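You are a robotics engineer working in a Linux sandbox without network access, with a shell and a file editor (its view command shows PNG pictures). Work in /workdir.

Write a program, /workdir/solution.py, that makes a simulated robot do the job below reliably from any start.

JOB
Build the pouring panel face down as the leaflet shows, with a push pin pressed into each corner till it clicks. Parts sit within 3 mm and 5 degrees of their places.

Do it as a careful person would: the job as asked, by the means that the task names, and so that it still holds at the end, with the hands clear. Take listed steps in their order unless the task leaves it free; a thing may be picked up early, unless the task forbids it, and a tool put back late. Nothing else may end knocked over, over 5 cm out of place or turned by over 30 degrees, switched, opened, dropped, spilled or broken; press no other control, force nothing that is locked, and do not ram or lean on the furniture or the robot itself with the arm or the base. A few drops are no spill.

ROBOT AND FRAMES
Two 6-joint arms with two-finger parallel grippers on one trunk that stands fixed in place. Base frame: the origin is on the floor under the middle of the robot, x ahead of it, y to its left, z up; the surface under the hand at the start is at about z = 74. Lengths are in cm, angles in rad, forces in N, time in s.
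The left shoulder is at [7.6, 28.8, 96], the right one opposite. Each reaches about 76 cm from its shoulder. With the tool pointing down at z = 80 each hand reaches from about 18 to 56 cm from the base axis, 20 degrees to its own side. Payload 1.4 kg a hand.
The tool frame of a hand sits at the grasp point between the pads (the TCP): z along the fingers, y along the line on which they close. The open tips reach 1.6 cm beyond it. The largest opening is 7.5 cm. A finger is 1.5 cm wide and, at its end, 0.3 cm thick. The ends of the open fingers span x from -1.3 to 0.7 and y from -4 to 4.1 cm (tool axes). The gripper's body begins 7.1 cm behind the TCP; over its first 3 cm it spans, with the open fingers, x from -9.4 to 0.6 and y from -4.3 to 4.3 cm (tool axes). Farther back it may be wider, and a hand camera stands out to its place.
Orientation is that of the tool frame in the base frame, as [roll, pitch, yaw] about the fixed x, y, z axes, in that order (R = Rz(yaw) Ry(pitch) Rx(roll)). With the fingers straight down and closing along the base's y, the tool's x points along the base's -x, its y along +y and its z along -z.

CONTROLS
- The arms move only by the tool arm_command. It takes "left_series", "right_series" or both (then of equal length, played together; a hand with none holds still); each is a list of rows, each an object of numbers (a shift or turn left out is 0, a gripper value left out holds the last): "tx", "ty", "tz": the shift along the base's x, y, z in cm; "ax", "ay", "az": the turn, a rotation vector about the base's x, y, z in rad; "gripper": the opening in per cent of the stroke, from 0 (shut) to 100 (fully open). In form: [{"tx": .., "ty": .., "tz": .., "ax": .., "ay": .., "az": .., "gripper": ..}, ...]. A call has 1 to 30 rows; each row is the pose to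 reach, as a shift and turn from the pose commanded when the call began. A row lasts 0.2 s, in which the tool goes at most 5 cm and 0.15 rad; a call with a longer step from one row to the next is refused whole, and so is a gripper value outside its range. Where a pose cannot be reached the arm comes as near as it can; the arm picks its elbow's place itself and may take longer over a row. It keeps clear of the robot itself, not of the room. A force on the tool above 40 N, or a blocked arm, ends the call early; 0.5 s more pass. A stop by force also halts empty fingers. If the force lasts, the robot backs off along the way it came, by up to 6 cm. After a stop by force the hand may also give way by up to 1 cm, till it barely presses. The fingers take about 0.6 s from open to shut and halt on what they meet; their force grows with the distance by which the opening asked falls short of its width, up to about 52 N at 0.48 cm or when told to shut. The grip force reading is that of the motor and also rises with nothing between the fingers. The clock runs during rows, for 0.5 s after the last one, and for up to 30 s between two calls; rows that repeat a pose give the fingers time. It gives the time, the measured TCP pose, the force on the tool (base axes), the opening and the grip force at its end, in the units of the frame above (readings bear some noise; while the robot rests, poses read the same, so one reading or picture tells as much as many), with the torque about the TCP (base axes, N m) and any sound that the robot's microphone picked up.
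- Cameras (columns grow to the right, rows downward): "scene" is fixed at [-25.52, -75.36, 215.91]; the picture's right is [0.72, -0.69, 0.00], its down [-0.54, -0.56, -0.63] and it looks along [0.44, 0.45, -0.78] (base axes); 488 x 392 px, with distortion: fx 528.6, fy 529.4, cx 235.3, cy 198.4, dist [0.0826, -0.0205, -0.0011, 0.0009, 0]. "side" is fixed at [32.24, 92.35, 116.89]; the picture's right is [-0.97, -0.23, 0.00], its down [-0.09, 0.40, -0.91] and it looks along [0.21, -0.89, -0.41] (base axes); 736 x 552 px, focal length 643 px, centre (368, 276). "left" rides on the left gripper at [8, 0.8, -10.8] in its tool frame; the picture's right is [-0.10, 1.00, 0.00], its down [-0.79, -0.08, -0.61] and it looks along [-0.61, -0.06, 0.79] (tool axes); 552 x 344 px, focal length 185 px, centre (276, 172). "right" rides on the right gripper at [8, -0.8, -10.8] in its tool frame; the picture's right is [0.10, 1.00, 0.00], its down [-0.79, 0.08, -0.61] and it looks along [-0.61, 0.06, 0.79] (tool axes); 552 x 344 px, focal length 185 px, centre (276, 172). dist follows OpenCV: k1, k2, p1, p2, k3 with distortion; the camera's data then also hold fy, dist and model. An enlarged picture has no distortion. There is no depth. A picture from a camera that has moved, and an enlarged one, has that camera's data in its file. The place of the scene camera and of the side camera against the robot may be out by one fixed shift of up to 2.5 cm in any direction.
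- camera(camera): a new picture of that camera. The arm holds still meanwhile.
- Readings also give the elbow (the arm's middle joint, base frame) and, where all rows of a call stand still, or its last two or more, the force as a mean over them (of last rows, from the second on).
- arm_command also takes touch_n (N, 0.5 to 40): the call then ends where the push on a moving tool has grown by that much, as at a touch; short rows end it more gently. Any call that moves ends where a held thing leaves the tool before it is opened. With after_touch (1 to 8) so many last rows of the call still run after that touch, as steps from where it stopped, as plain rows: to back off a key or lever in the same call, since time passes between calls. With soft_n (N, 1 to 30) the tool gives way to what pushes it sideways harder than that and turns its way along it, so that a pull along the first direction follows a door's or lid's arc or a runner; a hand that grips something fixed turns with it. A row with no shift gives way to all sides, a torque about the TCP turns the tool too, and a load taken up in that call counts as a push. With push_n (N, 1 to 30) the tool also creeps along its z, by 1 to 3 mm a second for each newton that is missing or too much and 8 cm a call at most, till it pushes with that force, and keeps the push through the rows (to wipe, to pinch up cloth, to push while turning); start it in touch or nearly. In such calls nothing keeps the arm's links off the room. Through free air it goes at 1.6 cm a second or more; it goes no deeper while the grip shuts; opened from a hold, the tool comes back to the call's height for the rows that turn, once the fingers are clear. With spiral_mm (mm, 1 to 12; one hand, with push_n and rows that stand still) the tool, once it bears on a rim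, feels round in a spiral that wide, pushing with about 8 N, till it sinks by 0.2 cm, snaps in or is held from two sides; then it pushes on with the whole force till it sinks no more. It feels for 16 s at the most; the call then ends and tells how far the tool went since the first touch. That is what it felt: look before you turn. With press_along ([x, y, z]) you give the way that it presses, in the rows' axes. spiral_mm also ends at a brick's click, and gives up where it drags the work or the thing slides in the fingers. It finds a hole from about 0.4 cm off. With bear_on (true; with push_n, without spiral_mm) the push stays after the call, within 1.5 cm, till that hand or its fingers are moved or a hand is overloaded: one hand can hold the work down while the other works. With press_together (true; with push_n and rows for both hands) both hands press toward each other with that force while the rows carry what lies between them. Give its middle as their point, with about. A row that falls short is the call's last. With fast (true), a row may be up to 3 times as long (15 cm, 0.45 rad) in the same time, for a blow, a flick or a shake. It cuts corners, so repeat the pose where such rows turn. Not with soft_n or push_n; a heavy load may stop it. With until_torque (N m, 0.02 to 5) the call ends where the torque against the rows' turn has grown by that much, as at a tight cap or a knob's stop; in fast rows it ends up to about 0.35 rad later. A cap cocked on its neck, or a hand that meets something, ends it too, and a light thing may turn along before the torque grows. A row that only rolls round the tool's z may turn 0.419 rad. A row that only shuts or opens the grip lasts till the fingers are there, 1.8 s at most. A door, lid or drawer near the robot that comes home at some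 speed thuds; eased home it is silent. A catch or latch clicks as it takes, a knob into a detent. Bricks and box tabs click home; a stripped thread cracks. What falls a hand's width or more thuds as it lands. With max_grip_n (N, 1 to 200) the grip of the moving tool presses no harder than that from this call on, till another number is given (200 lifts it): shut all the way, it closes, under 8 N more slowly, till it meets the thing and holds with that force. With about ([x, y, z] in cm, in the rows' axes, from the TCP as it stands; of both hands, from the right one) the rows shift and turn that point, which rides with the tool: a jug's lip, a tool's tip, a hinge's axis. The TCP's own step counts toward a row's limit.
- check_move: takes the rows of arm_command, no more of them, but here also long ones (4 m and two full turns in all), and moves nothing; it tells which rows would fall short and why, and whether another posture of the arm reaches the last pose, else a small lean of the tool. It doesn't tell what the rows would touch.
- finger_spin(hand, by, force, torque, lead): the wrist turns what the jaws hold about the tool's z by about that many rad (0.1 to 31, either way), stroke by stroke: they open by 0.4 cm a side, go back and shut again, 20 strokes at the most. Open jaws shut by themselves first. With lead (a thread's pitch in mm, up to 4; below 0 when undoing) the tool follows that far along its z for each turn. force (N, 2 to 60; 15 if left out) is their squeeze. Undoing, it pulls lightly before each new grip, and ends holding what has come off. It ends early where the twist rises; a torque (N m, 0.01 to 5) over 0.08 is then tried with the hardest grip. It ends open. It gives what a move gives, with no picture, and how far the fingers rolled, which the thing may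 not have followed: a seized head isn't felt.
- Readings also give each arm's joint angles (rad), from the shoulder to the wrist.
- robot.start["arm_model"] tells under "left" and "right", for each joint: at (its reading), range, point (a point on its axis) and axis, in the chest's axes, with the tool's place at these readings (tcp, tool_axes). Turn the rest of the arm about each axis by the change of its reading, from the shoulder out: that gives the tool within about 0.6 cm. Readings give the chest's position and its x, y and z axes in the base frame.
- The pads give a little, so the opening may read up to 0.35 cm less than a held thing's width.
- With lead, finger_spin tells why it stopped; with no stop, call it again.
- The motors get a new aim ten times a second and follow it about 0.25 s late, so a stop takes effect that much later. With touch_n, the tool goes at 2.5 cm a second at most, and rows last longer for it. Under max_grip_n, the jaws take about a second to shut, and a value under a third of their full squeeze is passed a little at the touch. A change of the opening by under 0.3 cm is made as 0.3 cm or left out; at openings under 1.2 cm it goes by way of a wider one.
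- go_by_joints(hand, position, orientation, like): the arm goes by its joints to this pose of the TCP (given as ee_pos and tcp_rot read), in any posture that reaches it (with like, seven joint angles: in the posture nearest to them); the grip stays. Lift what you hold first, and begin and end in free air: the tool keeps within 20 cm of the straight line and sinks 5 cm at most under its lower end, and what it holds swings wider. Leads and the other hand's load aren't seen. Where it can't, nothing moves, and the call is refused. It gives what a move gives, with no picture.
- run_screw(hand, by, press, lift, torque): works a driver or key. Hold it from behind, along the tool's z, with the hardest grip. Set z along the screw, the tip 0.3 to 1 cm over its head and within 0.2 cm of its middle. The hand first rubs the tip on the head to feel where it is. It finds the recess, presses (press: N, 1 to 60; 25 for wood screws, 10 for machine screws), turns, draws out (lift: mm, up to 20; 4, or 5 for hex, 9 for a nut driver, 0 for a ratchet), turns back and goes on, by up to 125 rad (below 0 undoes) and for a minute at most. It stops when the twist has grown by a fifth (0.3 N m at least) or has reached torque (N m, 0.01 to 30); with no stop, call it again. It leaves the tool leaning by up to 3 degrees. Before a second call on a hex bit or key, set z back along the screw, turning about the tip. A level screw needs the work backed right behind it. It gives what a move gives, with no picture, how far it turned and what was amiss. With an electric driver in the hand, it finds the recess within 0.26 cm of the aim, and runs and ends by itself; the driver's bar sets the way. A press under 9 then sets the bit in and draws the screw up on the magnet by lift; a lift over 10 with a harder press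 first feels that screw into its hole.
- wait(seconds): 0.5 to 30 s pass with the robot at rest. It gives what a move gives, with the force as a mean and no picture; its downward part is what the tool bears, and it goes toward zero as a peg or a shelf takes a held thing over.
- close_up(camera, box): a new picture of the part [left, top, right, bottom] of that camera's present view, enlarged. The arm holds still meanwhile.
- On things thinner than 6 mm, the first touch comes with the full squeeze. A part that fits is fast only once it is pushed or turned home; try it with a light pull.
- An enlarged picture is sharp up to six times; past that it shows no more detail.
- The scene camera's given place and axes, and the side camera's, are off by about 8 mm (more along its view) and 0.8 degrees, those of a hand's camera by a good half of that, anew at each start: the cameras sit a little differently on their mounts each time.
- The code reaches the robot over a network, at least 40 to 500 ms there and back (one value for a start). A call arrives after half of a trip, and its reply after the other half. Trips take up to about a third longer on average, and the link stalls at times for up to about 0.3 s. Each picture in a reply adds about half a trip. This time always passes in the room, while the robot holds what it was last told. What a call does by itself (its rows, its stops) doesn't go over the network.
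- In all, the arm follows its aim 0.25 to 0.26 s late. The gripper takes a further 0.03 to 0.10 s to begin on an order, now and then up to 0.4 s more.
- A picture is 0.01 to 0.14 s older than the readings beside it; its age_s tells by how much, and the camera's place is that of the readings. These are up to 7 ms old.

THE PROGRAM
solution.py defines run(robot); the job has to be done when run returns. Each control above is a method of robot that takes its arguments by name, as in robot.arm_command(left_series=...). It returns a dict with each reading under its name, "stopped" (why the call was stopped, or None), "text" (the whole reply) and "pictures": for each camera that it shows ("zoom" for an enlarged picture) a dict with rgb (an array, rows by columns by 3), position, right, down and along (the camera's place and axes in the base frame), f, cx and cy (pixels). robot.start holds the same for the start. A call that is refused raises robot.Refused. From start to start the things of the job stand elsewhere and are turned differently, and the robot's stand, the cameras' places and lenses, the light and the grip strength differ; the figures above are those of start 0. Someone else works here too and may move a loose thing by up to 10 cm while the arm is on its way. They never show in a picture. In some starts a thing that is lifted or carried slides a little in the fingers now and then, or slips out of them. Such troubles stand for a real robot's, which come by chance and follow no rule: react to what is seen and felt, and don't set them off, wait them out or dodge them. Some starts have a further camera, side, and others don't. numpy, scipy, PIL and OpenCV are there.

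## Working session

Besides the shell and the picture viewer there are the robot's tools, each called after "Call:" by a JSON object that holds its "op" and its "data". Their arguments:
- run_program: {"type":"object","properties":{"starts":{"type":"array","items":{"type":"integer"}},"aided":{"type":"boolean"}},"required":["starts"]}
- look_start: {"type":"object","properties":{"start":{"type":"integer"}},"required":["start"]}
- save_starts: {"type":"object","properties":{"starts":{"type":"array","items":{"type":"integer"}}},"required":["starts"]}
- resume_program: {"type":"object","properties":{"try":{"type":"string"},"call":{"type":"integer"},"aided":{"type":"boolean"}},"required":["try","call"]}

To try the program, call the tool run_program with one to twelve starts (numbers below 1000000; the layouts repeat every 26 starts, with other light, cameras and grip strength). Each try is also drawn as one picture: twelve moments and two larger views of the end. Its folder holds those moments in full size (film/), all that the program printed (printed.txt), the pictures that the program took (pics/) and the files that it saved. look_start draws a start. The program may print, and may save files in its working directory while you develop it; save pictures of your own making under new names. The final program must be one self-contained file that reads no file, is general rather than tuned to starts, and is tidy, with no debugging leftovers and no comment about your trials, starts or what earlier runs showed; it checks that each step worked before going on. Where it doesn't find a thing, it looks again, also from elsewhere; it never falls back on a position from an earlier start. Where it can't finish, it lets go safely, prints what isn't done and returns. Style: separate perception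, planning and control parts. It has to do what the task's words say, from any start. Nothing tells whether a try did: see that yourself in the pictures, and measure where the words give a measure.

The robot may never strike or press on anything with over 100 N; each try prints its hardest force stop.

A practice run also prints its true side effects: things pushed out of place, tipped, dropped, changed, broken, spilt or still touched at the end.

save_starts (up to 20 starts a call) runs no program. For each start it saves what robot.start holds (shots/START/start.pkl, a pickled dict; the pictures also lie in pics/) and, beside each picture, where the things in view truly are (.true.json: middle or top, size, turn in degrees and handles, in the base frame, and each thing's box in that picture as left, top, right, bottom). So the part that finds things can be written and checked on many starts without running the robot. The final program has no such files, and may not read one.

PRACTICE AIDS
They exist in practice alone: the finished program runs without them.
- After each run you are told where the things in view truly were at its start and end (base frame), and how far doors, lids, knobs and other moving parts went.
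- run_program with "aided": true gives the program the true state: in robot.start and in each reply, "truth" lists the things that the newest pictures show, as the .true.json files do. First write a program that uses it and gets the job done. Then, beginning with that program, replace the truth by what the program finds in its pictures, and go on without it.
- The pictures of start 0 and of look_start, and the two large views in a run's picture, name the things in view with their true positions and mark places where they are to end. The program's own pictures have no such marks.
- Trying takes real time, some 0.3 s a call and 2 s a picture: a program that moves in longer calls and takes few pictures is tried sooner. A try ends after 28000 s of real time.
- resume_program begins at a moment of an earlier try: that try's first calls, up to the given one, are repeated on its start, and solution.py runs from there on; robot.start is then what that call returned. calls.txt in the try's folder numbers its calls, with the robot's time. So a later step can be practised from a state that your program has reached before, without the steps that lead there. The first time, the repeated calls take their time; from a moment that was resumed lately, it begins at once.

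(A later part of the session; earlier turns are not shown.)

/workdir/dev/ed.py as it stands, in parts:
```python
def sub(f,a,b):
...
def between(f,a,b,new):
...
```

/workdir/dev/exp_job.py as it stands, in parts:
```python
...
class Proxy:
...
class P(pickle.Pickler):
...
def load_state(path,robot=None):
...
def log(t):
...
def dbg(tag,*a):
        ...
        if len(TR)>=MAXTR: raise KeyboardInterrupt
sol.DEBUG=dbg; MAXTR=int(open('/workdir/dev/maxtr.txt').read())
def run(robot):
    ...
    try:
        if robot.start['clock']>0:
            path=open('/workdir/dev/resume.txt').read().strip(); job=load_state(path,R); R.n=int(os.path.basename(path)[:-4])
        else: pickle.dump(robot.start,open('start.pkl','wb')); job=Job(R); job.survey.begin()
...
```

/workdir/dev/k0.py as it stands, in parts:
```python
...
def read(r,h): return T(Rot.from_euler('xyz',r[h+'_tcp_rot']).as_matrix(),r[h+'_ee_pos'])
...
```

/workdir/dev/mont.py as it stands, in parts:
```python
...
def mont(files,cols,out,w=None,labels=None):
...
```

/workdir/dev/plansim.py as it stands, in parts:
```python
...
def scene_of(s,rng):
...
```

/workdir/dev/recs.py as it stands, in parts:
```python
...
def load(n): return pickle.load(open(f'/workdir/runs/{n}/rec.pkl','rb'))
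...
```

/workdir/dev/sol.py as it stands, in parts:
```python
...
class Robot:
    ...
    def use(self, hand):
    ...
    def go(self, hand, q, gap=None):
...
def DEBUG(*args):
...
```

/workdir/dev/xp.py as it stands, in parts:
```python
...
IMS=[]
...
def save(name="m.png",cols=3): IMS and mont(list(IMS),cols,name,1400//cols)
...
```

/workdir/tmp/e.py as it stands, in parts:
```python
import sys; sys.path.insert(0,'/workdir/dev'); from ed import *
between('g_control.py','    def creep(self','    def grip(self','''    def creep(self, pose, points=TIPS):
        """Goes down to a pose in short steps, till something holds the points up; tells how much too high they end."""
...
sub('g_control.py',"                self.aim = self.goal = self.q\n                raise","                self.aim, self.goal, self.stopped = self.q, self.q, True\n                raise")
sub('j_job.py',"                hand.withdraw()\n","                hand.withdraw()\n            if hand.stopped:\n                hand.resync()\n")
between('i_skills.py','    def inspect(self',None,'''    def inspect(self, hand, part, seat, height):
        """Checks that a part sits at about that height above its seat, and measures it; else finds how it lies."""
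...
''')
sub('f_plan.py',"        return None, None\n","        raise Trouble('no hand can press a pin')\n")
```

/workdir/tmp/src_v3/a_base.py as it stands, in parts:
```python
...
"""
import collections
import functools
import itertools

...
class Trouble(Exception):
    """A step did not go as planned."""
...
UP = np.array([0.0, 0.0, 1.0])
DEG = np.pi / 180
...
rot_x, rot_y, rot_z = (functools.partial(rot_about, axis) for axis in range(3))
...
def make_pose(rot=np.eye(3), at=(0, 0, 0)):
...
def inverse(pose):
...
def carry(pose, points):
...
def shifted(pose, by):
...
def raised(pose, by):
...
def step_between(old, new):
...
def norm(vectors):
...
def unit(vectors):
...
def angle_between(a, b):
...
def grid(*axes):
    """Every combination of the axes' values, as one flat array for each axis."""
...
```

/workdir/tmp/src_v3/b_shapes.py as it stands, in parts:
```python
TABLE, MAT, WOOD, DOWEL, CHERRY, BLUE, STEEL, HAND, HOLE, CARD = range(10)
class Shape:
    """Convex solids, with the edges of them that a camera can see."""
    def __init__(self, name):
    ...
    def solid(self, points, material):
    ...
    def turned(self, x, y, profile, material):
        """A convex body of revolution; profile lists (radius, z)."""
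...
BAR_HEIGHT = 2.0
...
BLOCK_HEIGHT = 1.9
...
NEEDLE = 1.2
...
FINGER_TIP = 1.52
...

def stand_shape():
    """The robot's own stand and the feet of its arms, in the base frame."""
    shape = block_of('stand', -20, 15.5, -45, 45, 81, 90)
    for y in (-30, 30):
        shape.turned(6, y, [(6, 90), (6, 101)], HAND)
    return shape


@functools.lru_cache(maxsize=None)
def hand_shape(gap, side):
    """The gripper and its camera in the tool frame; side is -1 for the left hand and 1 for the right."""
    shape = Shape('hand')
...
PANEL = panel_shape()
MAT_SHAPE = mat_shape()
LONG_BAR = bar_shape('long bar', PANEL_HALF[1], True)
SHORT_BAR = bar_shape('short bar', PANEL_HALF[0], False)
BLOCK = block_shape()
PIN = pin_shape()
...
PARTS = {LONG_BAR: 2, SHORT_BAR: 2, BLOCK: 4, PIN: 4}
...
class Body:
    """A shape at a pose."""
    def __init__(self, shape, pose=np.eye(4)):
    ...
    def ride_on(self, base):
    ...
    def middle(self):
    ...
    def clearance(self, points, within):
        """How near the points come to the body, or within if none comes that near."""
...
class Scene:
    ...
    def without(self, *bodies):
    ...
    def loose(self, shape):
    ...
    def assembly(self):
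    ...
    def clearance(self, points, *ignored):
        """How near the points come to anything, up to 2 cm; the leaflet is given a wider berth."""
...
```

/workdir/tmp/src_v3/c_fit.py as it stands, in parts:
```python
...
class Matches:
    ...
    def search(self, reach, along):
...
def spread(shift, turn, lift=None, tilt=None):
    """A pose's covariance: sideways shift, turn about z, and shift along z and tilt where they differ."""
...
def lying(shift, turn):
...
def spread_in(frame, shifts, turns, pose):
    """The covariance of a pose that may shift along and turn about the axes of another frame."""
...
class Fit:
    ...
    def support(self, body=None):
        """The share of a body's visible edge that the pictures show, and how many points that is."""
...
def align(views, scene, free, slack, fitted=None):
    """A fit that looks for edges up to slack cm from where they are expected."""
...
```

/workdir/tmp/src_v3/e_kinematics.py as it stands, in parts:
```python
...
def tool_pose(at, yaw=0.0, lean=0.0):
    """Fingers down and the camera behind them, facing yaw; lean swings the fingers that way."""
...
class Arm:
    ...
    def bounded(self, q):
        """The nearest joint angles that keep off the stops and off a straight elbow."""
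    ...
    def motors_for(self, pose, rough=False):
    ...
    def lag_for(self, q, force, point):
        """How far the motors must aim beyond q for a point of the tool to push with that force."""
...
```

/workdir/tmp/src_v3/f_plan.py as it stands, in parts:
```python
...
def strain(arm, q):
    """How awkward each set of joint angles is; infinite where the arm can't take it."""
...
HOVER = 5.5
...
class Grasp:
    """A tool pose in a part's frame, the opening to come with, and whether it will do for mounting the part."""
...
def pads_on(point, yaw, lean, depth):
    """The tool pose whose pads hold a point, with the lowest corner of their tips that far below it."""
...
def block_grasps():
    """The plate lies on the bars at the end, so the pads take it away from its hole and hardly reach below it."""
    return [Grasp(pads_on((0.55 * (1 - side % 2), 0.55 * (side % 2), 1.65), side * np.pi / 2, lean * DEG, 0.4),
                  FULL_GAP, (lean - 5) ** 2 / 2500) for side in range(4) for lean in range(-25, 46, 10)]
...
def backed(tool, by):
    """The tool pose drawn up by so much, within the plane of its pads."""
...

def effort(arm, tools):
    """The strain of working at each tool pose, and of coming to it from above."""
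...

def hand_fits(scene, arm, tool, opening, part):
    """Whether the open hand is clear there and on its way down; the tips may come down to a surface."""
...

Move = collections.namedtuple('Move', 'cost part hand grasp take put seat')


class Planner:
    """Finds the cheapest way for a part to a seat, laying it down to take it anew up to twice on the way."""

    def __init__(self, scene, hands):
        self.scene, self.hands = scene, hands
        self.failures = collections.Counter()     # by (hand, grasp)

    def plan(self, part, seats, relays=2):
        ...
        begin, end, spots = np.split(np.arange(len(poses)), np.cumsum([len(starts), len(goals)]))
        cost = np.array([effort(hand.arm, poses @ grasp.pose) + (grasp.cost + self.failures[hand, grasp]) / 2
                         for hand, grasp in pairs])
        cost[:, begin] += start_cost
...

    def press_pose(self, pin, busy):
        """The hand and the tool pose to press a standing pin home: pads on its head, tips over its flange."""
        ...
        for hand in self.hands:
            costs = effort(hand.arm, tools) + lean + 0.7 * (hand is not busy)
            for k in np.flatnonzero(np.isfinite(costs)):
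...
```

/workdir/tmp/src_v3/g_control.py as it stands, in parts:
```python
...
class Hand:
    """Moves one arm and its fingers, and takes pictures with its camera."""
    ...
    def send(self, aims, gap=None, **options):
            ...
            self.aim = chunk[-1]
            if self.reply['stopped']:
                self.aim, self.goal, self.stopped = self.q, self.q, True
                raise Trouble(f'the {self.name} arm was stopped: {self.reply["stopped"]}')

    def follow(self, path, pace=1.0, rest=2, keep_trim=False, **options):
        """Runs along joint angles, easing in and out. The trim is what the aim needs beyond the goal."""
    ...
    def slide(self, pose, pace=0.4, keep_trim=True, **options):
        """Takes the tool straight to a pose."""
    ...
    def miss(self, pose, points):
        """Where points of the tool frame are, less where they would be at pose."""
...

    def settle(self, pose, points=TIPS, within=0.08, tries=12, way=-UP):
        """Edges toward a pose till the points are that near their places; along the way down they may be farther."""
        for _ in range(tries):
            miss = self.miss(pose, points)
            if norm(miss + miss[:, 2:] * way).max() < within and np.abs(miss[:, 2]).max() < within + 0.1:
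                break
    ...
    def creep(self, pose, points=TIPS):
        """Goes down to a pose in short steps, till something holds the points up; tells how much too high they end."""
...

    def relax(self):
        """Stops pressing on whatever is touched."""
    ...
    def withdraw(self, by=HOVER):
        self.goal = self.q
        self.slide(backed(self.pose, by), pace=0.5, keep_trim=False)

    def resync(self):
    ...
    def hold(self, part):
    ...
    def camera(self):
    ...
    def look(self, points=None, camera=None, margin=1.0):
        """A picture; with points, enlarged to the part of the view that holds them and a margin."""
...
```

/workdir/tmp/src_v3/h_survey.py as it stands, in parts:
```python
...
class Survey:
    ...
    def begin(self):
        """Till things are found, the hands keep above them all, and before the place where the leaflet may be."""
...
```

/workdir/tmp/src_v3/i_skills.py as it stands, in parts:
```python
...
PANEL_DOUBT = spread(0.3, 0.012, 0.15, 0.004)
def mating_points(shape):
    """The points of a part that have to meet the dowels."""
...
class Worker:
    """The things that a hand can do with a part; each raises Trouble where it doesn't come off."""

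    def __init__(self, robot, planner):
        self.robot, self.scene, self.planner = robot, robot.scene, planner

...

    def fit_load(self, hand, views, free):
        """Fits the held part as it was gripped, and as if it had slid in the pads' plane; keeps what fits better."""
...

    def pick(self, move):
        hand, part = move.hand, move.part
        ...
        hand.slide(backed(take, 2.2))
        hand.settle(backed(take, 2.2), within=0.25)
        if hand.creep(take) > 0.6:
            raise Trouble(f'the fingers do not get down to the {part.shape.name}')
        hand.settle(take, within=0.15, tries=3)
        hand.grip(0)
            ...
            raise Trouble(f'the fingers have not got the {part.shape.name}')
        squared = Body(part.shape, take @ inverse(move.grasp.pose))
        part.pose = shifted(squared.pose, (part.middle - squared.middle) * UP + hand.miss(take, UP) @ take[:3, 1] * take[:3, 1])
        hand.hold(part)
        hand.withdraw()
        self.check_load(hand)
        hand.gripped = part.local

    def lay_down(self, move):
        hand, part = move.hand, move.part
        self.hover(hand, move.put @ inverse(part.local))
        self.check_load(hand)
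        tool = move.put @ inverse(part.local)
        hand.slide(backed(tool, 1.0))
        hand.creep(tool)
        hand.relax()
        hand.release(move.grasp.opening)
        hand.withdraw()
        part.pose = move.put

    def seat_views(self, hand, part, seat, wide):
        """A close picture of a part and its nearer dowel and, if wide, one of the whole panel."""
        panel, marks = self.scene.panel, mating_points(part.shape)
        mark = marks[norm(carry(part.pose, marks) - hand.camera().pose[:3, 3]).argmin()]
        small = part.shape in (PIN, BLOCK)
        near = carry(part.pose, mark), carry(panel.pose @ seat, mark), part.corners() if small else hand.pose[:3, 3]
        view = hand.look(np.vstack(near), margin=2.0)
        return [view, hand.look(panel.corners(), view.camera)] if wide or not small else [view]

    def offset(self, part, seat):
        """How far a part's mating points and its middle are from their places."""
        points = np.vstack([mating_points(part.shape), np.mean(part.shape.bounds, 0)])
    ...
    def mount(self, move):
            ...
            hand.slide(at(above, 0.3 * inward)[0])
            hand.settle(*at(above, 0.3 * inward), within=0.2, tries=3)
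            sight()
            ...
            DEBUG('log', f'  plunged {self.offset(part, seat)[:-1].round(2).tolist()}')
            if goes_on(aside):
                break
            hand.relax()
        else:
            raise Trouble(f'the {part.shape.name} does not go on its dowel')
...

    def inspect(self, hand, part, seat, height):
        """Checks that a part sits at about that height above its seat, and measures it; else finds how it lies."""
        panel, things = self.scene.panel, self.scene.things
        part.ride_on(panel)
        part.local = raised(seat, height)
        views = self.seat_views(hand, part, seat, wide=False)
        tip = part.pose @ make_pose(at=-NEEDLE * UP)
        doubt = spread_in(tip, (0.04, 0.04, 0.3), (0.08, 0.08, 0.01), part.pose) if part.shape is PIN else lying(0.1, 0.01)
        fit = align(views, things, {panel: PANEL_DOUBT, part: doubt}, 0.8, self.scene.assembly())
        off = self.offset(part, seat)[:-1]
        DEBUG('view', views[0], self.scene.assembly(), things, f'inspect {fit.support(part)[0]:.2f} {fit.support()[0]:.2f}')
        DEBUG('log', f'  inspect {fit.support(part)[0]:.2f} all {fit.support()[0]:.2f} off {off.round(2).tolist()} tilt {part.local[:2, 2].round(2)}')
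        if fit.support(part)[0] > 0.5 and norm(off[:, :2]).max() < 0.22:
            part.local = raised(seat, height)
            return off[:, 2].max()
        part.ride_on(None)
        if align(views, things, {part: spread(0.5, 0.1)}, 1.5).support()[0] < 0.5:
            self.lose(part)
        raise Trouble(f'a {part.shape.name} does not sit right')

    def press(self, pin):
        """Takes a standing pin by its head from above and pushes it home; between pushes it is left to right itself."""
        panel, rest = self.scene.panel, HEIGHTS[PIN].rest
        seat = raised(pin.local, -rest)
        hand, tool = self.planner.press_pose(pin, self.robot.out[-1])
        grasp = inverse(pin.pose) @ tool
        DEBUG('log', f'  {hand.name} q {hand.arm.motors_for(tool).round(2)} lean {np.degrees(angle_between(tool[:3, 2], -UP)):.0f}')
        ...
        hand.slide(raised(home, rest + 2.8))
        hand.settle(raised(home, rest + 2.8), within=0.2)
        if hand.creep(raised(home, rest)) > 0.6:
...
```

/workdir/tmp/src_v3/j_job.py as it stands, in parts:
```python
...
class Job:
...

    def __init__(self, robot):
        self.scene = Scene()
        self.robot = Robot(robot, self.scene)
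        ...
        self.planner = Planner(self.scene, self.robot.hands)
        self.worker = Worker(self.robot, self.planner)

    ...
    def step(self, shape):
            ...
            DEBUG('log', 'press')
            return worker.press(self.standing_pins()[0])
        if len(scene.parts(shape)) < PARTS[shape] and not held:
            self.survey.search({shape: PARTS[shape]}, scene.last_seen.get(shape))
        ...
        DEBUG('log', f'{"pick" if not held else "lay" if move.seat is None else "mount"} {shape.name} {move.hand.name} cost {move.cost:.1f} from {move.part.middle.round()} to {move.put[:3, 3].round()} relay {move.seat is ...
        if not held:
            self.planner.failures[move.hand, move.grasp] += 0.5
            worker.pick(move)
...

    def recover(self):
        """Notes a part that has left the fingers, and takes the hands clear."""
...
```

```bash
cd /workdir; export OMP_NUM_THREADS=1 OPENBLAS_NUM_THREADS=1; cat > tmp/e1.py <<'E'
import sys; sys.path.insert(0,'/workdir/dev')
from ed import *
between('b_shapes.py','def stand_shape','@functools.lru_cache(maxsize=None)\ndef hand_shape','''def stand_shape():
    """The robot's own stand and the feet of its arms, with the room that it keeps around them; in the base frame."""
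    shape = Shape('stand')
    profile = (-20, 70), (17.5, 70), (17.5, 85), (15, 90), (-20, 90)
    shape.solid([(x, y, z) for x, z in profile for y in (-45, 45)], HAND)
    for y in (-29, 29):
        shape.turned(7, y, [(7, 90), (7, 101)], HAND)
    return shape


''')
sub('g_control.py','''            if self.reply['stopped']:
                self.aim, self.goal, self.stopped = self.q, self.q, True
                raise Trouble(f'the {self.name} arm was stopped: {self.reply["stopped"]}')
''','''            if self.reply['stopped'] or 'out of reach' in self.reply['text']:
                self.aim, self.goal, self.stopped = self.q, self.q, True
                raise Trouble(f'the {self.name} arm was stopped: {self.reply["stopped"] or "out of reach"}')
''')
sub('g_control.py','''        self.goal = self.q
        self.slide(backed(self.pose, by), pace=0.5, keep_trim=False)
''','''        """Goes straight up with a load or shut fingers, and along the pads with open ones."""
        self.goal = self.q
        self.slide((raised if self.load or self.gap < 1 else backed)(self.pose, by), pace=0.5, keep_trim=False)
''')
sub('g_control.py','''    def relax(self):''','''    def drag(self, pose, point, shift, force):
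        """Presses a point of the tool down and draws it along."""
        qs = self.arm.bounded(self.arm.motors_for(shifted(pose, np.linspace(0 * shift, shift, 9))))
        aims = [q + self.arm.lag_for(q, -force * UP, point) for q in qs]
        self.follow(aims[:1], pace=0.2)
        self.follow(aims, pace=0.12)

    def relax(self):''')

# planner
sub('f_plan.py','''    return [Grasp(pads_on((0.55 * (1 - side % 2), 0.55 * (side % 2), 1.65), side * np.pi / 2, lean * DEG, 0.4),''',
'''    return [Grasp(pads_on((0.7 * (1 - side % 2), 0.7 * (side % 2), 1.65), side * np.pi / 2, lean * DEG, 0.35),''')
sub('f_plan.py','''        self.failures = collections.Counter()     # by (hand, grasp)
''','''        self.failures = {hand: [] for hand in hands}     # tool poses

    @contextlib.contextmanager
    def attempt(self, hand, tool):
        """Remembers where a hand was working if the enclosed step fails."""
        self.failures[hand].append(tool)
        yield
        self.failures[hand].pop()

    def effort(self, hand, tools):
        """The strain of working at each tool pose and of coming to it; more where a step has failed before."""
        arm = hand.arm
        cost = np.maximum(*(strain(arm, arm.motors_for(backed(tools, by), rough=True)) for by in (0, HOVER)))
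        for failed in self.failures[hand]:
            cost += 2 * np.exp(-((tools - failed) ** 2 * (2, 2, 2, 0.1)).sum((-1, -2)))
        return cost
''')
between('f_plan.py','def effort(arm, tools)','def hand_fits','')
sub('f_plan.py','''        cost = np.array([effort(hand.arm, poses @ grasp.pose) + (grasp.cost + self.failures[hand, grasp]) / 2
                         for hand, grasp in pairs])''','''        cost = np.array([self.effort(hand, poses @ grasp.pose) + grasp.cost / 2 for hand, grasp in pairs])''')
sub('f_plan.py','costs = effort(hand.arm, tools) + lean','costs = self.effort(hand, tools) + lean')
sub('f_plan.py','''Move = collections.namedtuple('Move', 'cost part hand grasp take put seat')
''','''Move = collections.namedtuple('Move', 'cost part hand grasp take put seat')
Stroke = collections.namedtuple('Stroke', 'part hand tool tip shift')

# Where the shut fingers may bear on a thing to draw it along.
DRAG_POINTS = {PIN: [(-0.6, 0, 1.55)], BLOCK: [(0.9, 0.9, BLOCK_HEIGHT)], PANEL: [(0, 0, 0)]} | {
    bar: [(x, 0, BAR_HEIGHT) for x in (-6, 0, 6)] for bar in (LONG_BAR, SHORT_BAR)}
''')
s=open('/workdir/src/f_plan.py').read()+'''
    def stroke(self, part):
        """How to draw a far thing nearer with the tips of the shut fingers, or None."""
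        corners = np.array([(x, y, FINGER_TIP) for x in (0.73, -0.45) for y in (-0.25, 0.25)])
        swing, lean, roll = grid((-0.3, 0, 0.3), np.arange(0, 71, 5) * DEG, np.arange(-105, 106, 15) * DEG)
        options = []
        for hand, point in itertools.product(self.hands, carry(part.pose, DRAG_POINTS[part.shape])):
            out = (point - hand.arm.root) * (1, 1, 0)
            tools = tool_pose(point, np.arctan2(out[1], out[0]) + swing, lean) @ make_pose(rot_z(roll))
            heights = carry(tools, corners)[..., 2]
            tips = corners[heights.argmin(1)]
            tools = tools @ make_pose(at=-tips)
            for length, turn in itertools.product((7, 4), (0, -25, 25, -50, 50)):
                shift = -length * rot_z(turn * DEG) @ unit(out)
                if self.way_is_free(part, shift):
                    costs = self.effort(hand, tools) + self.effort(hand, shifted(tools, shift)) + lean
                    costs += 0.4 * shift @ unit(out) + 3 * np.diff(np.sort(heights)[:, :2])[:, 0]
                    options += [(costs[k], Stroke(part, hand, tools[k], tips[k], shift))
                                for k in np.flatnonzero(np.isfinite(costs))]
        for _, stroke in sorted(options, key=lambda option: option[0])[:2000]:
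            skin = hand_shape(0.0, stroke.hand.arm.side).skin
            tools = shifted(stroke.tool, np.linspace(0 * stroke.shift, stroke.shift, 5))
            if all(self.scene.clearance(carry(tool, skin), part) > 0.5 for tool in tools):
                return stroke
        return None

    def way_is_free(self, part, shift):
        points = carry(part.pose, part.shape.skin[::3]) + 0.4 * UP
        ignored = self.scene.parts(MAT_SHAPE) + (self.scene.assembly() if part.shape is PANEL else [part])
        others = [thing for thing in self.scene.without(*ignored)]
        first = min(thing.clearance(points, 0.8) for thing in others)
        return all(thing.clearance(points + share * shift, 1.0) > first - 0.1
                   for share in np.linspace(0.2, 1.1, 6) for thing in others)
'''
open('/workdir/src/f_plan.py','w').write(s)
sub('a_base.py','import collections\n','import collections\nimport contextlib\n')

# skills
between('i_skills.py','    def fit_load','    def pick','''    def fit_load(self, hand, views, free, guesses=()):
        """Fits the held part as it was gripped, as otherwise guessed, and as if it had slid; keeps the best fit."""
        part, pads = hand.load, hand.pose @ make_pose(at=UP)
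        fitted = [part] + self.scene.assembly() * bool(free)
        firm = (0.12, 0.12, 0.1), (0.006, 0.001, 0.015)
        if part.shape is PIN:
            firm = ((0.15, 0.15, 0.15), (0.1, 0.05, 0.1)) if guesses else ((0.08, 0.08, 0.08), (0.04, 0.03, 0.04))
        slid = (0.6, 0.15, 0.6), (0.04, 0.25, 0.04)
        before, results = {thing: thing.pose for thing in free}, []
        for local, doubt in [(local, firm) for local in (hand.gripped, *guesses)] + [(hand.gripped, slid)]:
            part.local = local
            for thing, pose in before.items():
                thing.pose = pose
            fit = align(views, self.scene.things, free | {part: spread_in(pads, *doubt, part.pose)},
                        2.0 if doubt is slid else 0.8, fitted)
            results.append((fit.support(part)[0] - 0.1 * (doubt is slid), doubt, fit, [t.pose for t in fit.things]))
        _, doubt, fit, poses = max(results, key=lambda result: result[0])
        for thing, pose in zip(fit.things, poses):
            thing.pose = pose
        DEBUG('view', views[0], fitted, self.scene.things, f'load {fit.support(part)[0]:.2f} {fit.support()[0]:.2f}')
        DEBUG('log', f'  load {"/".join(f"{r[2].support(part)[0]:.2f}" for r in results)} all {fit.support()[0]:.2f} gap {hand.gap} slip {step_between(hand.gripped, part.local).round(2)} ' + ''.join(f'panel {step_between(p, t.pose)[:3].round(2)}' for t, p in before.items()))
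        if fit.support(part)[0] < 0.35:
            part.local = hand.gripped
            raise Trouble(f'the {part.shape.name} is not to be seen in the fingers')
        if guesses or doubt is slid:
            hand.gripped = part.local

    def check_load(self, hand, guesses=()):
        self.fit_load(hand, [hand.look(hand.load.corners(), margin=2.0)], {}, guesses)

''')
between('i_skills.py','        squared = Body(part.shape','    def lay_down','''        squared = Body(part.shape, take @ inverse(move.grasp.pose))
        across = hand.miss(take, UP) @ take[:3, 1] * take[:3, 1]
        as_lain = inverse(hand.pose) @ shifted(part.pose, across)
        part.pose = shifted(squared.pose, (part.middle - squared.middle) * UP + across)
        hand.hold(part)
        hand.withdraw()
        self.check_load(hand, [as_lain if part.shape is PIN else part.local])

    def drag(self, stroke):
        hand, part = stroke.hand, stroke.part
        touch = inverse(part.pose) @ stroke.tool
        self.robot.use(hand)
        self.robot.go(hand, hand.arm.motors_for(raised(stroke.tool, 4.0)), 0.0)
        before = part.middle
        self.confirm(hand, part)
        tool, tip = shifted(stroke.tool, part.middle - before), stroke.tip[None]
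        hand.slide(raised(tool, 1.5))
        hand.settle(raised(tool, 1.5), tip, within=0.2)
        hand.creep(tool, tip)
        DEBUG('stage', self, stroke, 'touch')
        hand.drag(tool, stroke.tip, stroke.shift, 10.0 if part.shape is PANEL else 3.0)
        DEBUG('stage', self, stroke, 'drawn')
        gone = hand.miss(tool, stroke.tip) * (1, 1, 0)
        hand.relax()
        hand.withdraw(4.0)
        DEBUG('stage', self, stroke, 'up')
        part.pose = shifted(part.pose, gone)
        self.confirm(hand, part)

''')
sub('i_skills.py','hand.settle(take, within=0.15, tries=3)','hand.settle(take, within=0.15, tries=5, depth=0.12)')
sub('g_control.py','within=0.08, tries=12, way=-UP):\n        """Edges toward a pose till the points are that near their places; along the way down they may be farther."""',
 'within=0.08, tries=12, way=-UP, depth=0.2):\n        """Edges toward a pose till the points are that near their places, across the way down and in depth."""')
sub('g_control.py','np.abs(miss[:, 2]).max() < within + 0.1','np.abs(miss[:, 2]).max() < depth')
sub('i_skills.py','hand.settle(backed(take, 2.2), within=0.25)','hand.settle(backed(take, 2.2), within=0.25, depth=0.4)')
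sub('i_skills.py','within=0.2, tries=3)','within=0.2, tries=3, depth=0.3)')
sub('i_skills.py','hand.settle(raised(home, rest + 2.8), within=0.2)','hand.settle(raised(home, rest + 2.8), within=0.2, depth=0.4)')
sub('i_skills.py','''            if goes_on(aside):
                break
            hand.relax()
''','''            if goes_on(aside) or (attempt and part.shape is BLOCK and norm(self.offset(part, seat)[0] * (3, 3, 1)) < 0.7):
                break
            hand.withdraw(above - self.offset(part, seat)[:-1, 2].min())
''')
between('i_skills.py','    def seat_views','    def offset','''    def seat_views(self, hand, part, seat, wide=True):
        """A close picture of a part and its nearer dowel and, for a bar or if wide, one of the whole panel."""
        panel, marks = self.scene.panel, mating_points(part.shape)
        mark = marks[norm(carry(part.pose, marks) - hand.camera().pose[:3, 3]).argmin()]
        small = part.shape in (PIN, BLOCK)
        near = carry(part.pose, mark), carry(panel.pose @ seat, mark), part.corners() if small else hand.pose[:3, 3]
        view = hand.look(np.vstack(near), margin=2.0)
        return [view, hand.look(panel.corners(), view.camera)] if wide or not small else [view]

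''')
between('i_skills.py','    def inspect','    def press','''    def inspect(self, hand, part, seat, height):
        """Checks that a part sits at about that height above its seat, and measures it; else finds how it lies."""
        panel, things = self.scene.panel, self.scene.things
        part.ride_on(panel)
        part.local = raised(seat, height)
        views = self.seat_views(hand, part, seat)
        tip = part.pose @ make_pose(at=-NEEDLE * UP)
        seated = spread_in(tip, (0.04, 0.04, 0.3), (0.08, 0.08, 0.01), part.pose) if part.shape is PIN else lying(0.1, 0.01)
        for doubt, slack in ((seated, 0.8), (spread(0.3, 0.1, 0.6), 2.0)):
            part.local = raised(seat, height)
            fit = align(views, things, {panel: PANEL_DOUBT, part: doubt}, slack, self.scene.assembly())
            off = self.offset(part, seat)[:-1]
            DEBUG('view', views[0], self.scene.assembly(), things, f'inspect {fit.support(part)[0]:.2f} {fit.support()[0]:.2f}')
            DEBUG('log', f'  inspect {fit.support(part)[0]:.2f} all {fit.support()[0]:.2f} off {off.round(2).tolist()} tilt {part.local[:2, 2].round(2)}')
            if fit.support(part)[0] > 0.5:
                break
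        else:
            self.lose(part)
        aside, above = (0.5, NEEDLE + 0.3) if part.shape is PIN else (0.25, 0.3)
        if norm(off[:, :2]).max() > aside or off[:, 2].max() > above:
            part.ride_on(None)
            raise Trouble(f'a {part.shape.name} does not sit right')
        part.local = raised(seat, height)
        return off[:, 2].max()

''')
sub('i_skills.py','''    def press(self, pin):''','''    def press(self, pin, hand, tool):''')
sub('i_skills.py','''        hand, tool = self.planner.press_pose(pin, self.robot.out[-1])
''','')
sub('i_skills.py','''    def __init__(self, robot, planner):
        self.robot, self.scene, self.planner = robot, robot.scene, planner''','''    def __init__(self, robot):
        self.robot, self.scene = robot, robot.scene''')
sub('j_job.py','Worker(self.robot, self.planner)','Worker(self.robot)')
sub('j_job.py','''            return worker.press(self.standing_pins()[0])
''','''            pin = self.standing_pins()[0]
            hand, tool = self.planner.press_pose(pin, self.robot.out[-1])
            with self.planner.attempt(hand, tool):
                return worker.press(pin, hand, tool)
''')
between('j_job.py','        if not held:\n','    def recover','''        skill = worker.pick if not held else worker.lay_down if move.seat is None else worker.mount
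        with self.planner.attempt(move.hand, move.put @ move.grasp.pose if held else move.take):
            skill(move)

''')
E
python3 tmp/e1.py; cat > dev/exp_drag.py <<'E'
from exp_job import *
import exp_job
def stage(w,st,tag):
    h=st.hand; log(f'  {tag} miss {h.miss(st.tool,st.tip).round(2)} F {h.reply[h.name+"_force"]}')
    v=h.look(carry(h.pose,[st.tip]),margin=9); im=cv2.resize(np.uint8(np.clip(v.image*v.gain,0,255))[...,::-1].copy(),(552,344)); cv2.putText(im,f'{exp_job.R.n} {tag}',(4,16),0,.5,(0,255,255),1); IMS.append(im)
def d2(tag,*a):
    if tag=='stage': stage(*a)
    else: dbg(tag,*a)
sol.DEBUG=d2
def run(robot):
    R=exp_job.R=Proxy(robot)
    if robot.start['clock']>0:
        path=open('/workdir/dev/resume.txt').read().strip(); job=load_state(path,R); R.n=int(os.path.basename(path)[:-4])
    else: job=Job(R); job.survey.begin()
    dbg('step',job); sc=job.scene
    far=lambda p:min(norm((p.middle-h.arm.root)[:2]) for h in job.robot.hands)
    parts=sorted([p for s in PARTS for p in sc.loose(s)],key=lambda p:-far(p))[:3]
    for p in parts:
        try:
            st=job.planner.stroke(p); b=p.middle; out=unit((b-st.hand.arm.root)*[1,1,0]); ax=lambda p:np.degrees(angle_between(p.pose[:3,2 if p.shape is PIN else 0]*[1,1,0],out)).round()
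            print(p.shape.name,b.round(1),'r',far(p).round(1),'axis',ax(p),'shift',st.shift.round(1),'lean',np.degrees(angle_between(st.tool[:3,2],-UP)).round(),'call',R.n)
            try: job.worker.drag(st)
            except Trouble as t:
                print('  ',t); job.recover(); old=set(sc.things); job.survey.search({p.shape:PARTS[p.shape]},b+st.shift/2); p=([t for t in sc.things if t not in old]+[p])[0]
            print('   moved',(p.middle-b).round(1),'axis',ax(p))
        except Exception: print(traceback.format_exc()[-300:])
    save('m.png',3)
E
python3 dev/build.py exp_drag; cd dev; cat > /workdir/tmp/t.py <<'E'
import sys; sys.path.insert(0,'/workdir/dev')
from plansim import *
for s in (0,12,14,17,19,20):
    sc=scene_of(s,np.random.default_rng(s)); H=[Hand(F,n) for n in('right','left')]; P=Planner(sc,H)
    far=lambda p:min(norm((p.middle-h.arm.root)[:2]) for h in H)
    for p in sorted([p for s in PARTS for p in sc.loose(s)],key=lambda p:-far(p))[:3]+[sc.panel]:
        t0=time.time(); st=P.stroke(p)
        print(s,p.shape.name,p.middle.round(),far(p).round(1),st and (st.hand.name,st.shift.round(1),np.degrees(angle_between(st.tool[:3,2],-UP)).round(),st.hand.arm.motors_for(st.tool).round(2)),round(time.time()-t0,1))
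E
python3 ../tmp/t.py
```

```text
0 push pin [ 80. -24.  75.] 74.7 ('right', array([-7. , -0.5,  0. ]), np.float64(60.0), array([ 0.08,  1.49,  0.7 , -0.09,  1.31, -1.72])) 0.1
0 corner block [64. -7. 75.] 62.0 ('left', array([-1. ,  6.9,  0. ]), np.float64(35.0), array([0.52, 1.34, 0.67, 0.52, 1.72, 1.8 ])) 0.1
0 push pin [ 62. -37.  75.] 56.0 ('right', array([-6.7, -2.1,  0. ]), np.float64(10.0), array([-0.2 ,  1.2 ,  0.81,  0.96,  1.61,  1.79])) 0.0
0 panel [47.  7. 76.] 47.0 ('right', array([-1.6, -3.7,  0. ]), np.float64(10.0), array([ 0.83,  1.2 ,  0.82,  0.94,  1.58, -1.47])) 0.1
12 push pin [ 77. -17.  75.] 72.6 ('right', array([-6.9, -1.3,  0. ]), np.float64(55.0), array([ 0.2 ,  1.41,  0.8 , -0.02,  1.33, -1.74])) 0.1
12 push pin [68.  2. 75.] 68.2 ('left', array([-6.4,  2.8,  0. ]), np.float64(40.0), array([0.33, 1.33, 0.76, 0.34, 1.51, 1.51])) 0.1
12 push pin [65. -8. 75.] 63.0 ('right', array([-6.6, -2.4,  0. ]), np.float64(30.0), array([ 0.45,  1.24,  0.83,  0.54,  1.61, -1.49])) 0.1
12 panel [47. 17. 76.] 43.0 ('left', array([-6.7,  2.1,  0. ]), np.float64(0.0), array([0.19, 0.85, 1.51, 0.78, 1.57, 1.41])) 0.1
14 corner block [ 77. -14.  75.] 73.0 ('right', array([-6.9, -1.4,  0. ]), np.float64(55.0), array([ 0.22,  1.41,  0.79, -0.01,  1.33, -1.74])) 0.0
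14 push pin [ 73. -26.  75.] 66.8 ('right', array([-6.2, -3.3,  0. ]), np.float64(35.0), array([0.02, 1.32, 0.74, 0.49, 1.72, 1.79])) 0.1
14 push pin [ 65. -10.  75.] 61.9 ('right', array([-7. ,  0.8,  0. ]), np.float64(25.0), array([ 0.41,  1.28,  0.71,  0.71,  1.6 , -1.48])) 0.1
14 panel [47.  7. 76.] 47.0 ('left', array([-6.1,  3.4,  0. ]), np.float64(0.0), array([0.4 , 1.  , 1.22, 0.92, 1.56, 1.42])) 0.1
17 push pin [ 79. -30.  75.] 73.2 ('right', array([-7.,  0.,  0.]), np.float64(50.0), array([-0.02,  1.44,  0.65,  0.18,  1.79,  1.76])) 0.1
17 corner block [ 75. -43.  75.] 70.6 ('right', array([-6.8, -1.7,  0. ]), np.float64(50.0), array([-0.11,  1.43,  0.67,  0.16,  1.64, -1.52])) 0.1
17 push pin [67. -5. 75.] 65.7 ('right', array([-2.2, -6.7,  0. ]), np.float64(35.0), array([ 0.48,  1.31,  0.74,  0.47,  1.62, -1.49])) 0.1
17 panel [52.  2. 76.] 53.8 ('left', array([-7. ,  0.8,  0. ]), np.float64(5.0), array([ 0.64,  1.16,  0.9 ,  0.99,  1.54, -1.78])) 0.1
19 push pin [ 76. -11.  75.] 72.8 ('right', array([-2.9, -6.4,  0. ]), np.float64(50.0), array([0.26, 1.41, 0.72, 0.15, 1.79, 1.76])) 0.1
19 corner block [73.  3. 75.] 72.3 ('left', array([-6.5,  2.5,  0. ]), np.float64(60.0), array([ 0.28,  1.46,  0.77, -0.14,  1.49,  1.53])) 0.1
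19 corner block [66. 55. 75.] 65.0 ('left', array([-6.5, -2.6,  0. ]), np.float64(30.0), array([-0.48,  1.29,  0.74,  0.59,  1.53,  1.49])) 0.1
19 panel [52. 17. 76.] 47.8 ('left', array([-6.7,  1.9,  0. ]), np.float64(0.0), array([0.17, 1.03, 1.16, 0.95, 1.57, 1.43])) 0.1
20 corner block [ 77. -25.  75.] 70.9 ('right', array([-4.2, -5.6,  0. ]), np.float64(50.0), array([0.04, 1.38, 0.79, 0.12, 1.79, 1.76])) 0.1
20 push pin [67. 13. 75.] 63.3 ('right', array([-0.5, -7. ,  0. ]), np.float64(60.0), array([ 0.63,  1.49,  0.71, -0.1 ,  1.31, -1.71])) 0.0
20 push pin [ 59. -42.  75.] 54.0 ('right', array([-6.8,  1.5,  0. ]), np.float64(5.0), array([-0.3 ,  1.18,  0.83,  1.05,  1.59,  1.78])) 0.1
20 panel [52.  7. 76.] 51.4 ('left', array([-6.3,  3.1,  0. ]), np.float64(0.0), array([0.37, 1.13, 0.96, 1.05, 1.56, 1.74])) 0.1
```

Call:
{"op": "run_program", "data": {"starts": [0,12,14,17]}}

```text
start 0: the program ran to its end; ended at 247 s after 127 calls; force stops 0; side effects: none; picture: runs/033_start0/film.png
truly, at the start (base frame, cm): long bar middle [48.2, 25.6, 75.0], turned -2.0 degrees; short bar middle [46.8, -15.7, 75.0], turned -10.0 degrees; long bar middle [31.2, 22.4, 75.0], turned -84.0 degrees; short bar middle [42.4, -22.8, 75.0], turned 173.0 degrees; corner block middle [40.2, 48.9, 74.9], turned -85.0 degrees; corner block middle [48.1, 35.8, 74.9], turned 115.0 degrees; corner block middle [40.4, -34.1, 74.9], turned 173.0 degrees; corner block middle [63.6, -6.9, 74.9], turned -136.0 degrees; blue push pin middle [80.3, -24.5, 75.2], turned 36.0 degrees; blue push pin middle [49.7, -37.0, 75.2], turned -102.0 degrees; blue push pin middle [62.1, -37.1, 75.2], turned -127.0 degrees; blue push pin middle [50.1, -29.1, 75.2],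 turned -92.0 degrees; birch panel middle [47.0, 7.0, 75.9], turned -90.0 degrees
truly, at the end (base frame, cm): long bar middle [48.2, 25.6, 75.0], turned -2.0 degrees; short bar middle [46.8, -15.7, 75.0], turned -10.0 degrees; long bar middle [31.2, 22.4, 75.0], turned -84.0 degrees; short bar middle [42.4, -22.8, 75.0], turned 173.0 degrees; corner block middle [40.2, 48.9, 74.9], turned -85.0 degrees; corner block middle [48.1, 35.8, 74.9], turned 115.0 degrees; corner block middle [40.4, -34.1, 74.9], turned 173.0 degrees; corner block middle [62.3, -7.6, 74.9], turned -136.0 degrees; blue push pin middle [80.0, -24.9, 75.2], turned -107.0 degrees; blue push pin middle [49.7, -37.0, 75.2], turned -102.0 degrees; blue push pin middle [62.1, -37.1, 75.2], turned -127.0 degrees; blue push pin middle [50.1, -29.1, 75.2], turned -92.0 degrees; birch panel middle [47.0, 7.0, 75.9], turned -90.0 degrees
push pin [ 79.7 -25.6  75.2] r 73.8 axis 41.0 shift [-7.  -0.4  0. ] lean 60.0 call 78
   a push pin is not where it was
   moved [-0.6 -0.2 -0.1] axis 38.0
corner block [62.9 -7.7 75.1] r 61.1 axis 22.0 shift [-3.7 -1.5  0. ] lean 25.0 call 105
   a corner block is not where it was
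   moved [-1.4 -0.6  0. ] axis 23.0

    st=job.planner.stroke(p); b=p.middle; out=unit((b-st.hand.arm.root)*[1,1,0]); ax=lambda p:np.degrees(angle_between(p.pose[:3,2 if p.shape is PIN else 0]*[1,1,0],out)).round()
                                                      ^^^^^^^
AttributeError: 'NoneType' object has no attribute 'hand'

start 12: the program crashed; ended at 24 s after 9 calls; force stops 0; side effects: none; picture: runs/033_start12/film.png
truly, at the start (base frame, cm): long bar middle [59.2, 52.2, 75.0], turned 3.0 degrees; short bar middle [42.0, -2.3, 75.0], turned 19.0 degrees; long bar middle [45.6, 43.5, 75.0], turned -4.0 degrees; short bar middle [56.1, -33.9, 75.0], turned -150.0 degrees; corner block middle [47.1, 36.3, 74.9], turned 170.0 degrees; corner block middle [45.6, 66.3, 74.9], turned -144.0 degrees; corner block middle [50.8, -11.6, 74.9], turned 170.0 degrees; corner block middle [49.0, -21.7, 74.9], turned 134.0 degrees; blue push pin middle [68.0, 2.3, 75.2], turned -166.0 degrees; blue push pin middle [65.6, -8.0, 75.2], turned 1.0 degrees; blue push pin middle [31.9, -18.0, 75.2], turned -165.0 degrees; blue push pin middle [77.6, -16.7, 75.2], turned -40.0 degrees; birch panel middle [47.0, 17.0, 75.9], turned -90.0 degrees
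truly, at the end (base frame, cm): long bar middle [59.2, 52.2, 75.0], turned 3.0 degrees; short bar middle [42.0, -2.3, 75.0], turned 19.0 degrees; long bar middle [45.6, 43.5, 75.0], turned -4.0 degrees; short bar middle [56.1, -33.9, 75.0], turned -150.0 degrees; corner block middle [47.1, 36.3, 74.9], turned 170.0 degrees; corner block middle [45.6, 66.3, 74.9], turned -144.0 degrees; corner block middle [50.8, -11.6, 74.9], turned 170.0 degrees; corner block middle [49.0, -21.7, 74.9], turned 134.0 degrees; blue push pin middle [68.0, 2.3, 75.2], turned -166.0 degrees; blue push pin middle [65.6, -8.0, 75.2], turned 1.0 degrees; blue push pin middle [31.9, -18.0, 75.2], turned -165.0 degrees; blue push pin middle [77.6, -16.7, 75.2], turned -40.0 degrees; birch panel middle [47.0, 17.0, 75.9], turned -90.0 degrees
Traceback (most recent call last):
  File "/workdir/dev/exp_drag.py", line 14, in run
    else: job=Job(R); job.survey.begin()
                      ~~~~~~~~~~~~~~~~^^
  File "/workdir/dev/sol.py", line 1789, in begin
    panel = scene.panel = self.find_panel(first)
                          ~~~~~~~~~~~~~~~^^^^^^^
  File "/workdir/dev/sol.py", line 1717, in find_panel
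    raise Trouble('the panel is not to be seen')
sol.Trouble: the panel is not to be seen

start 14: the program ran to its end; ended at 652 s after 323 calls; force stops 0; side effects: none; picture: runs/033_start14/film.png
truly, at the start (base frame, cm): long bar middle [50.1, 27.7, 75.0], turned -1.0 degrees; short bar middle [44.7, -13.5, 75.0], turned -2.0 degrees; long bar middle [50.7, 34.5, 75.0], turned 7.0 degrees; short bar middle [42.6, -18.8, 75.0], turned -5.0 degrees; corner block middle [33.8, 44.5, 74.9], turned -125.0 degrees; corner block middle [48.2, 48.3, 74.9], turned -136.0 degrees; corner block middle [41.3, -29.2, 74.9], turned -93.0 degrees; corner block middle [77.2, -13.9, 74.9], turned 55.0 degrees; blue push pin middle [73.2, -26.2, 75.2], turned -5.0 degrees; blue push pin middle [54.3, -41.6, 75.2], turned -110.0 degrees; blue push pin middle [52.1, -25.9, 75.2], turned -36.0 degrees; blue push pin middle [65.2, -10.5, 75.2], turned -131.0 degrees; birch panel middle [47.0, 7.0, 75.9], turned -90.0 degrees
truly, at the end (base frame, cm): 
corner block [ 77.8 -14.6  75.1] r 73.4 axis 139.0 shift [-6.9 -1.3  0. ] lean 55.0 call 105
   a corner block is not where it was
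   moved [-6.9 -1.3 -0.4] axis 137.0
push pin [ 74.1 -26.8  75.1] r 68.2 axis 66.0 shift [-7.  -0.4  0. ] lean 40.0 call 216
   a push pin is not where it was
   moved [-1.7  0.9  0.1] axis 56.0
push pin [ 66.2 -10.9  75.1] r 63.2 axis 138.0 shift [-6.9  0.9  0. ] lean 25.0 call 240
   a push pin is not where it was
   moved [-1.8 -0.4  0.2] axis 115.0

start 17: the program crashed; ended at 24 s after 9 calls; force stops 0; side effects: none; picture: runs/033_start17/film.png
truly, at the start (base frame, cm): long bar middle [46.5, 21.6, 75.0], turned 168.0 degrees; short bar middle [44.5, -17.4, 75.0], turned -3.0 degrees; long bar middle [59.1, 29.5, 75.0], turned 6.0 degrees; short bar middle [50.9, -28.3, 75.0], turned -14.0 degrees; corner block middle [42.9, 47.8, 74.9], turned -74.0 degrees; corner block middle [55.5, 37.2, 74.9], turned -11.0 degrees; corner block middle [75.4, -42.9, 74.9], turned 78.0 degrees; corner block middle [54.8, -41.7, 74.9], turned -15.0 degrees; blue push pin middle [67.3, -5.2, 75.2], turned -16.0 degrees; blue push pin middle [36.3, -23.1, 75.2], turned 118.0 degrees; blue push pin middle [42.9, -38.1, 75.2], turned -144.0 degrees; blue push pin middle [78.7, -30.1, 75.2], turned 154.0 degrees; birch panel middle [52.0, 2.0, 75.9], turned -90.0 degrees
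truly, at the end (base frame, cm): long bar middle [46.5, 21.6, 75.0], turned 168.0 degrees; short bar middle [44.5, -17.4, 75.0], turned -3.0 degrees; long bar middle [59.1, 29.5, 75.0], turned 6.0 degrees; short bar middle [50.9, -28.3, 75.0], turned -14.0 degrees; corner block middle [42.9, 47.8, 74.9], turned -74.0 degrees; corner block middle [55.5, 37.2, 74.9], turned -11.0 degrees; corner block middle [75.4, -42.9, 74.9], turned 78.0 degrees; corner block middle [54.8, -41.7, 74.9], turned -15.0 degrees; blue push pin middle [67.3, -5.2, 75.2], turned -16.0 degrees; blue push pin middle [36.3, -23.1, 75.2], turned 118.0 degrees; blue push pin middle [42.9, -38.1, 75.2], turned -144.0 degrees; blue push pin middle [78.7, -30.1, 75.2], turned 154.0 degrees; birch panel middle [52.0, 2.0, 75.9], turned -90.0 degrees
Traceback (most recent call last):
  File "/workdir/dev/exp_drag.py", line 14, in run
    else: job=Job(R); job.survey.begin()
                      ~~~~~~~~~~~~~~~~^^
  File "/workdir/dev/sol.py", line 1789, in begin
    panel = scene.panel = self.find_panel(first)
                          ~~~~~~~~~~~~~~~^^^^^^^
  File "/workdir/dev/sol.py", line 1717, in find_panel
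    raise Trouble('the panel is not to be seen')
sol.Trouble: the panel is not to be seen
```

```bash
cd /workdir; ls runs/033_start12/v runs/033_start12/pics runs/033_start17/v; cat runs/033_start0/log.txt | tail -22; python3 - <<'E'
import sys; sys.path.insert(0,'/workdir/dev')
from mont import mont
import glob,cv2
ims=[cv2.imread(f) for r in (12,17) for f in sorted(glob.glob(f'/workdir/runs/033_start{r}/pics/*right.png'))[1:5]]
mont(ims,4,'/workdir/tmp/p.png',350)
E
```

```text
runs/033_start12/pics:
000_left.json
000_left.png
000_right.json
000_right.png
000_scene.json
000_scene.png
000_side.json
000_side.png
004_right.json
004_right.png
006_right.json
006_right.png
009_right.json
009_right.png
012_right.json
012_right.png
  57 look 0 left [43.  4. 98.] 1 0 1 1 0
  67 look 1 left [ 36. -14.  95.] 1 2 1 4 1
  71 look 2 left [42. 32. 92.] 1 2 3 4 1
  74 look 3 left [47.  8. 99.] 2 2 3 4 1
  78 look 4 left [ 30. -13.  93.] 2 2 4 4 1
  81   confirm 0.90 moved [-0.21  0.03 -0.28  0.01  0.01 -0.  ]
  92   touch miss [-0.23  0.06 -0.29] F [-6.8, 0.1, 3.9]
  96   drawn miss [-7.73 -0.37 -1.94] F [6.3, -0.8, 0.4]
  99   up miss [-7.75 -0.44  1.41] F [3.8, -0.4, -3.1]
 101   confirm 0.00 moved [ 0.01 -0.01  0.01 -0.   -0.   -0.03]
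 105 look 0 right [ 57. -25.  93.] 2 2 4 4 1
 107   confirm 1.07 moved [-0.04  0.04 -0.21  0.    0.   -0.  ]
 115   touch miss [ 0.18  0.2  -0.16] F [3.4, 0.1, 0.8]
 119   drawn miss [-3.05 -1.32 -0.25] F [5.7, 2.2, 2.0]
 122   up miss [-3.2  -1.47  2.79] F [-0.3, 0.1, -2.3]
 124   confirm 0.31 moved [ 0.39 -0.42  0.13  0.01  0.01  0.01]
 127 look 0 right [ 48. -15.  97.] 2 2 4 4 1ls: cannot access 'runs/033_start12/v': No such file or directory
ls: cannot access 'runs/033_start17/v': No such file or directory
```

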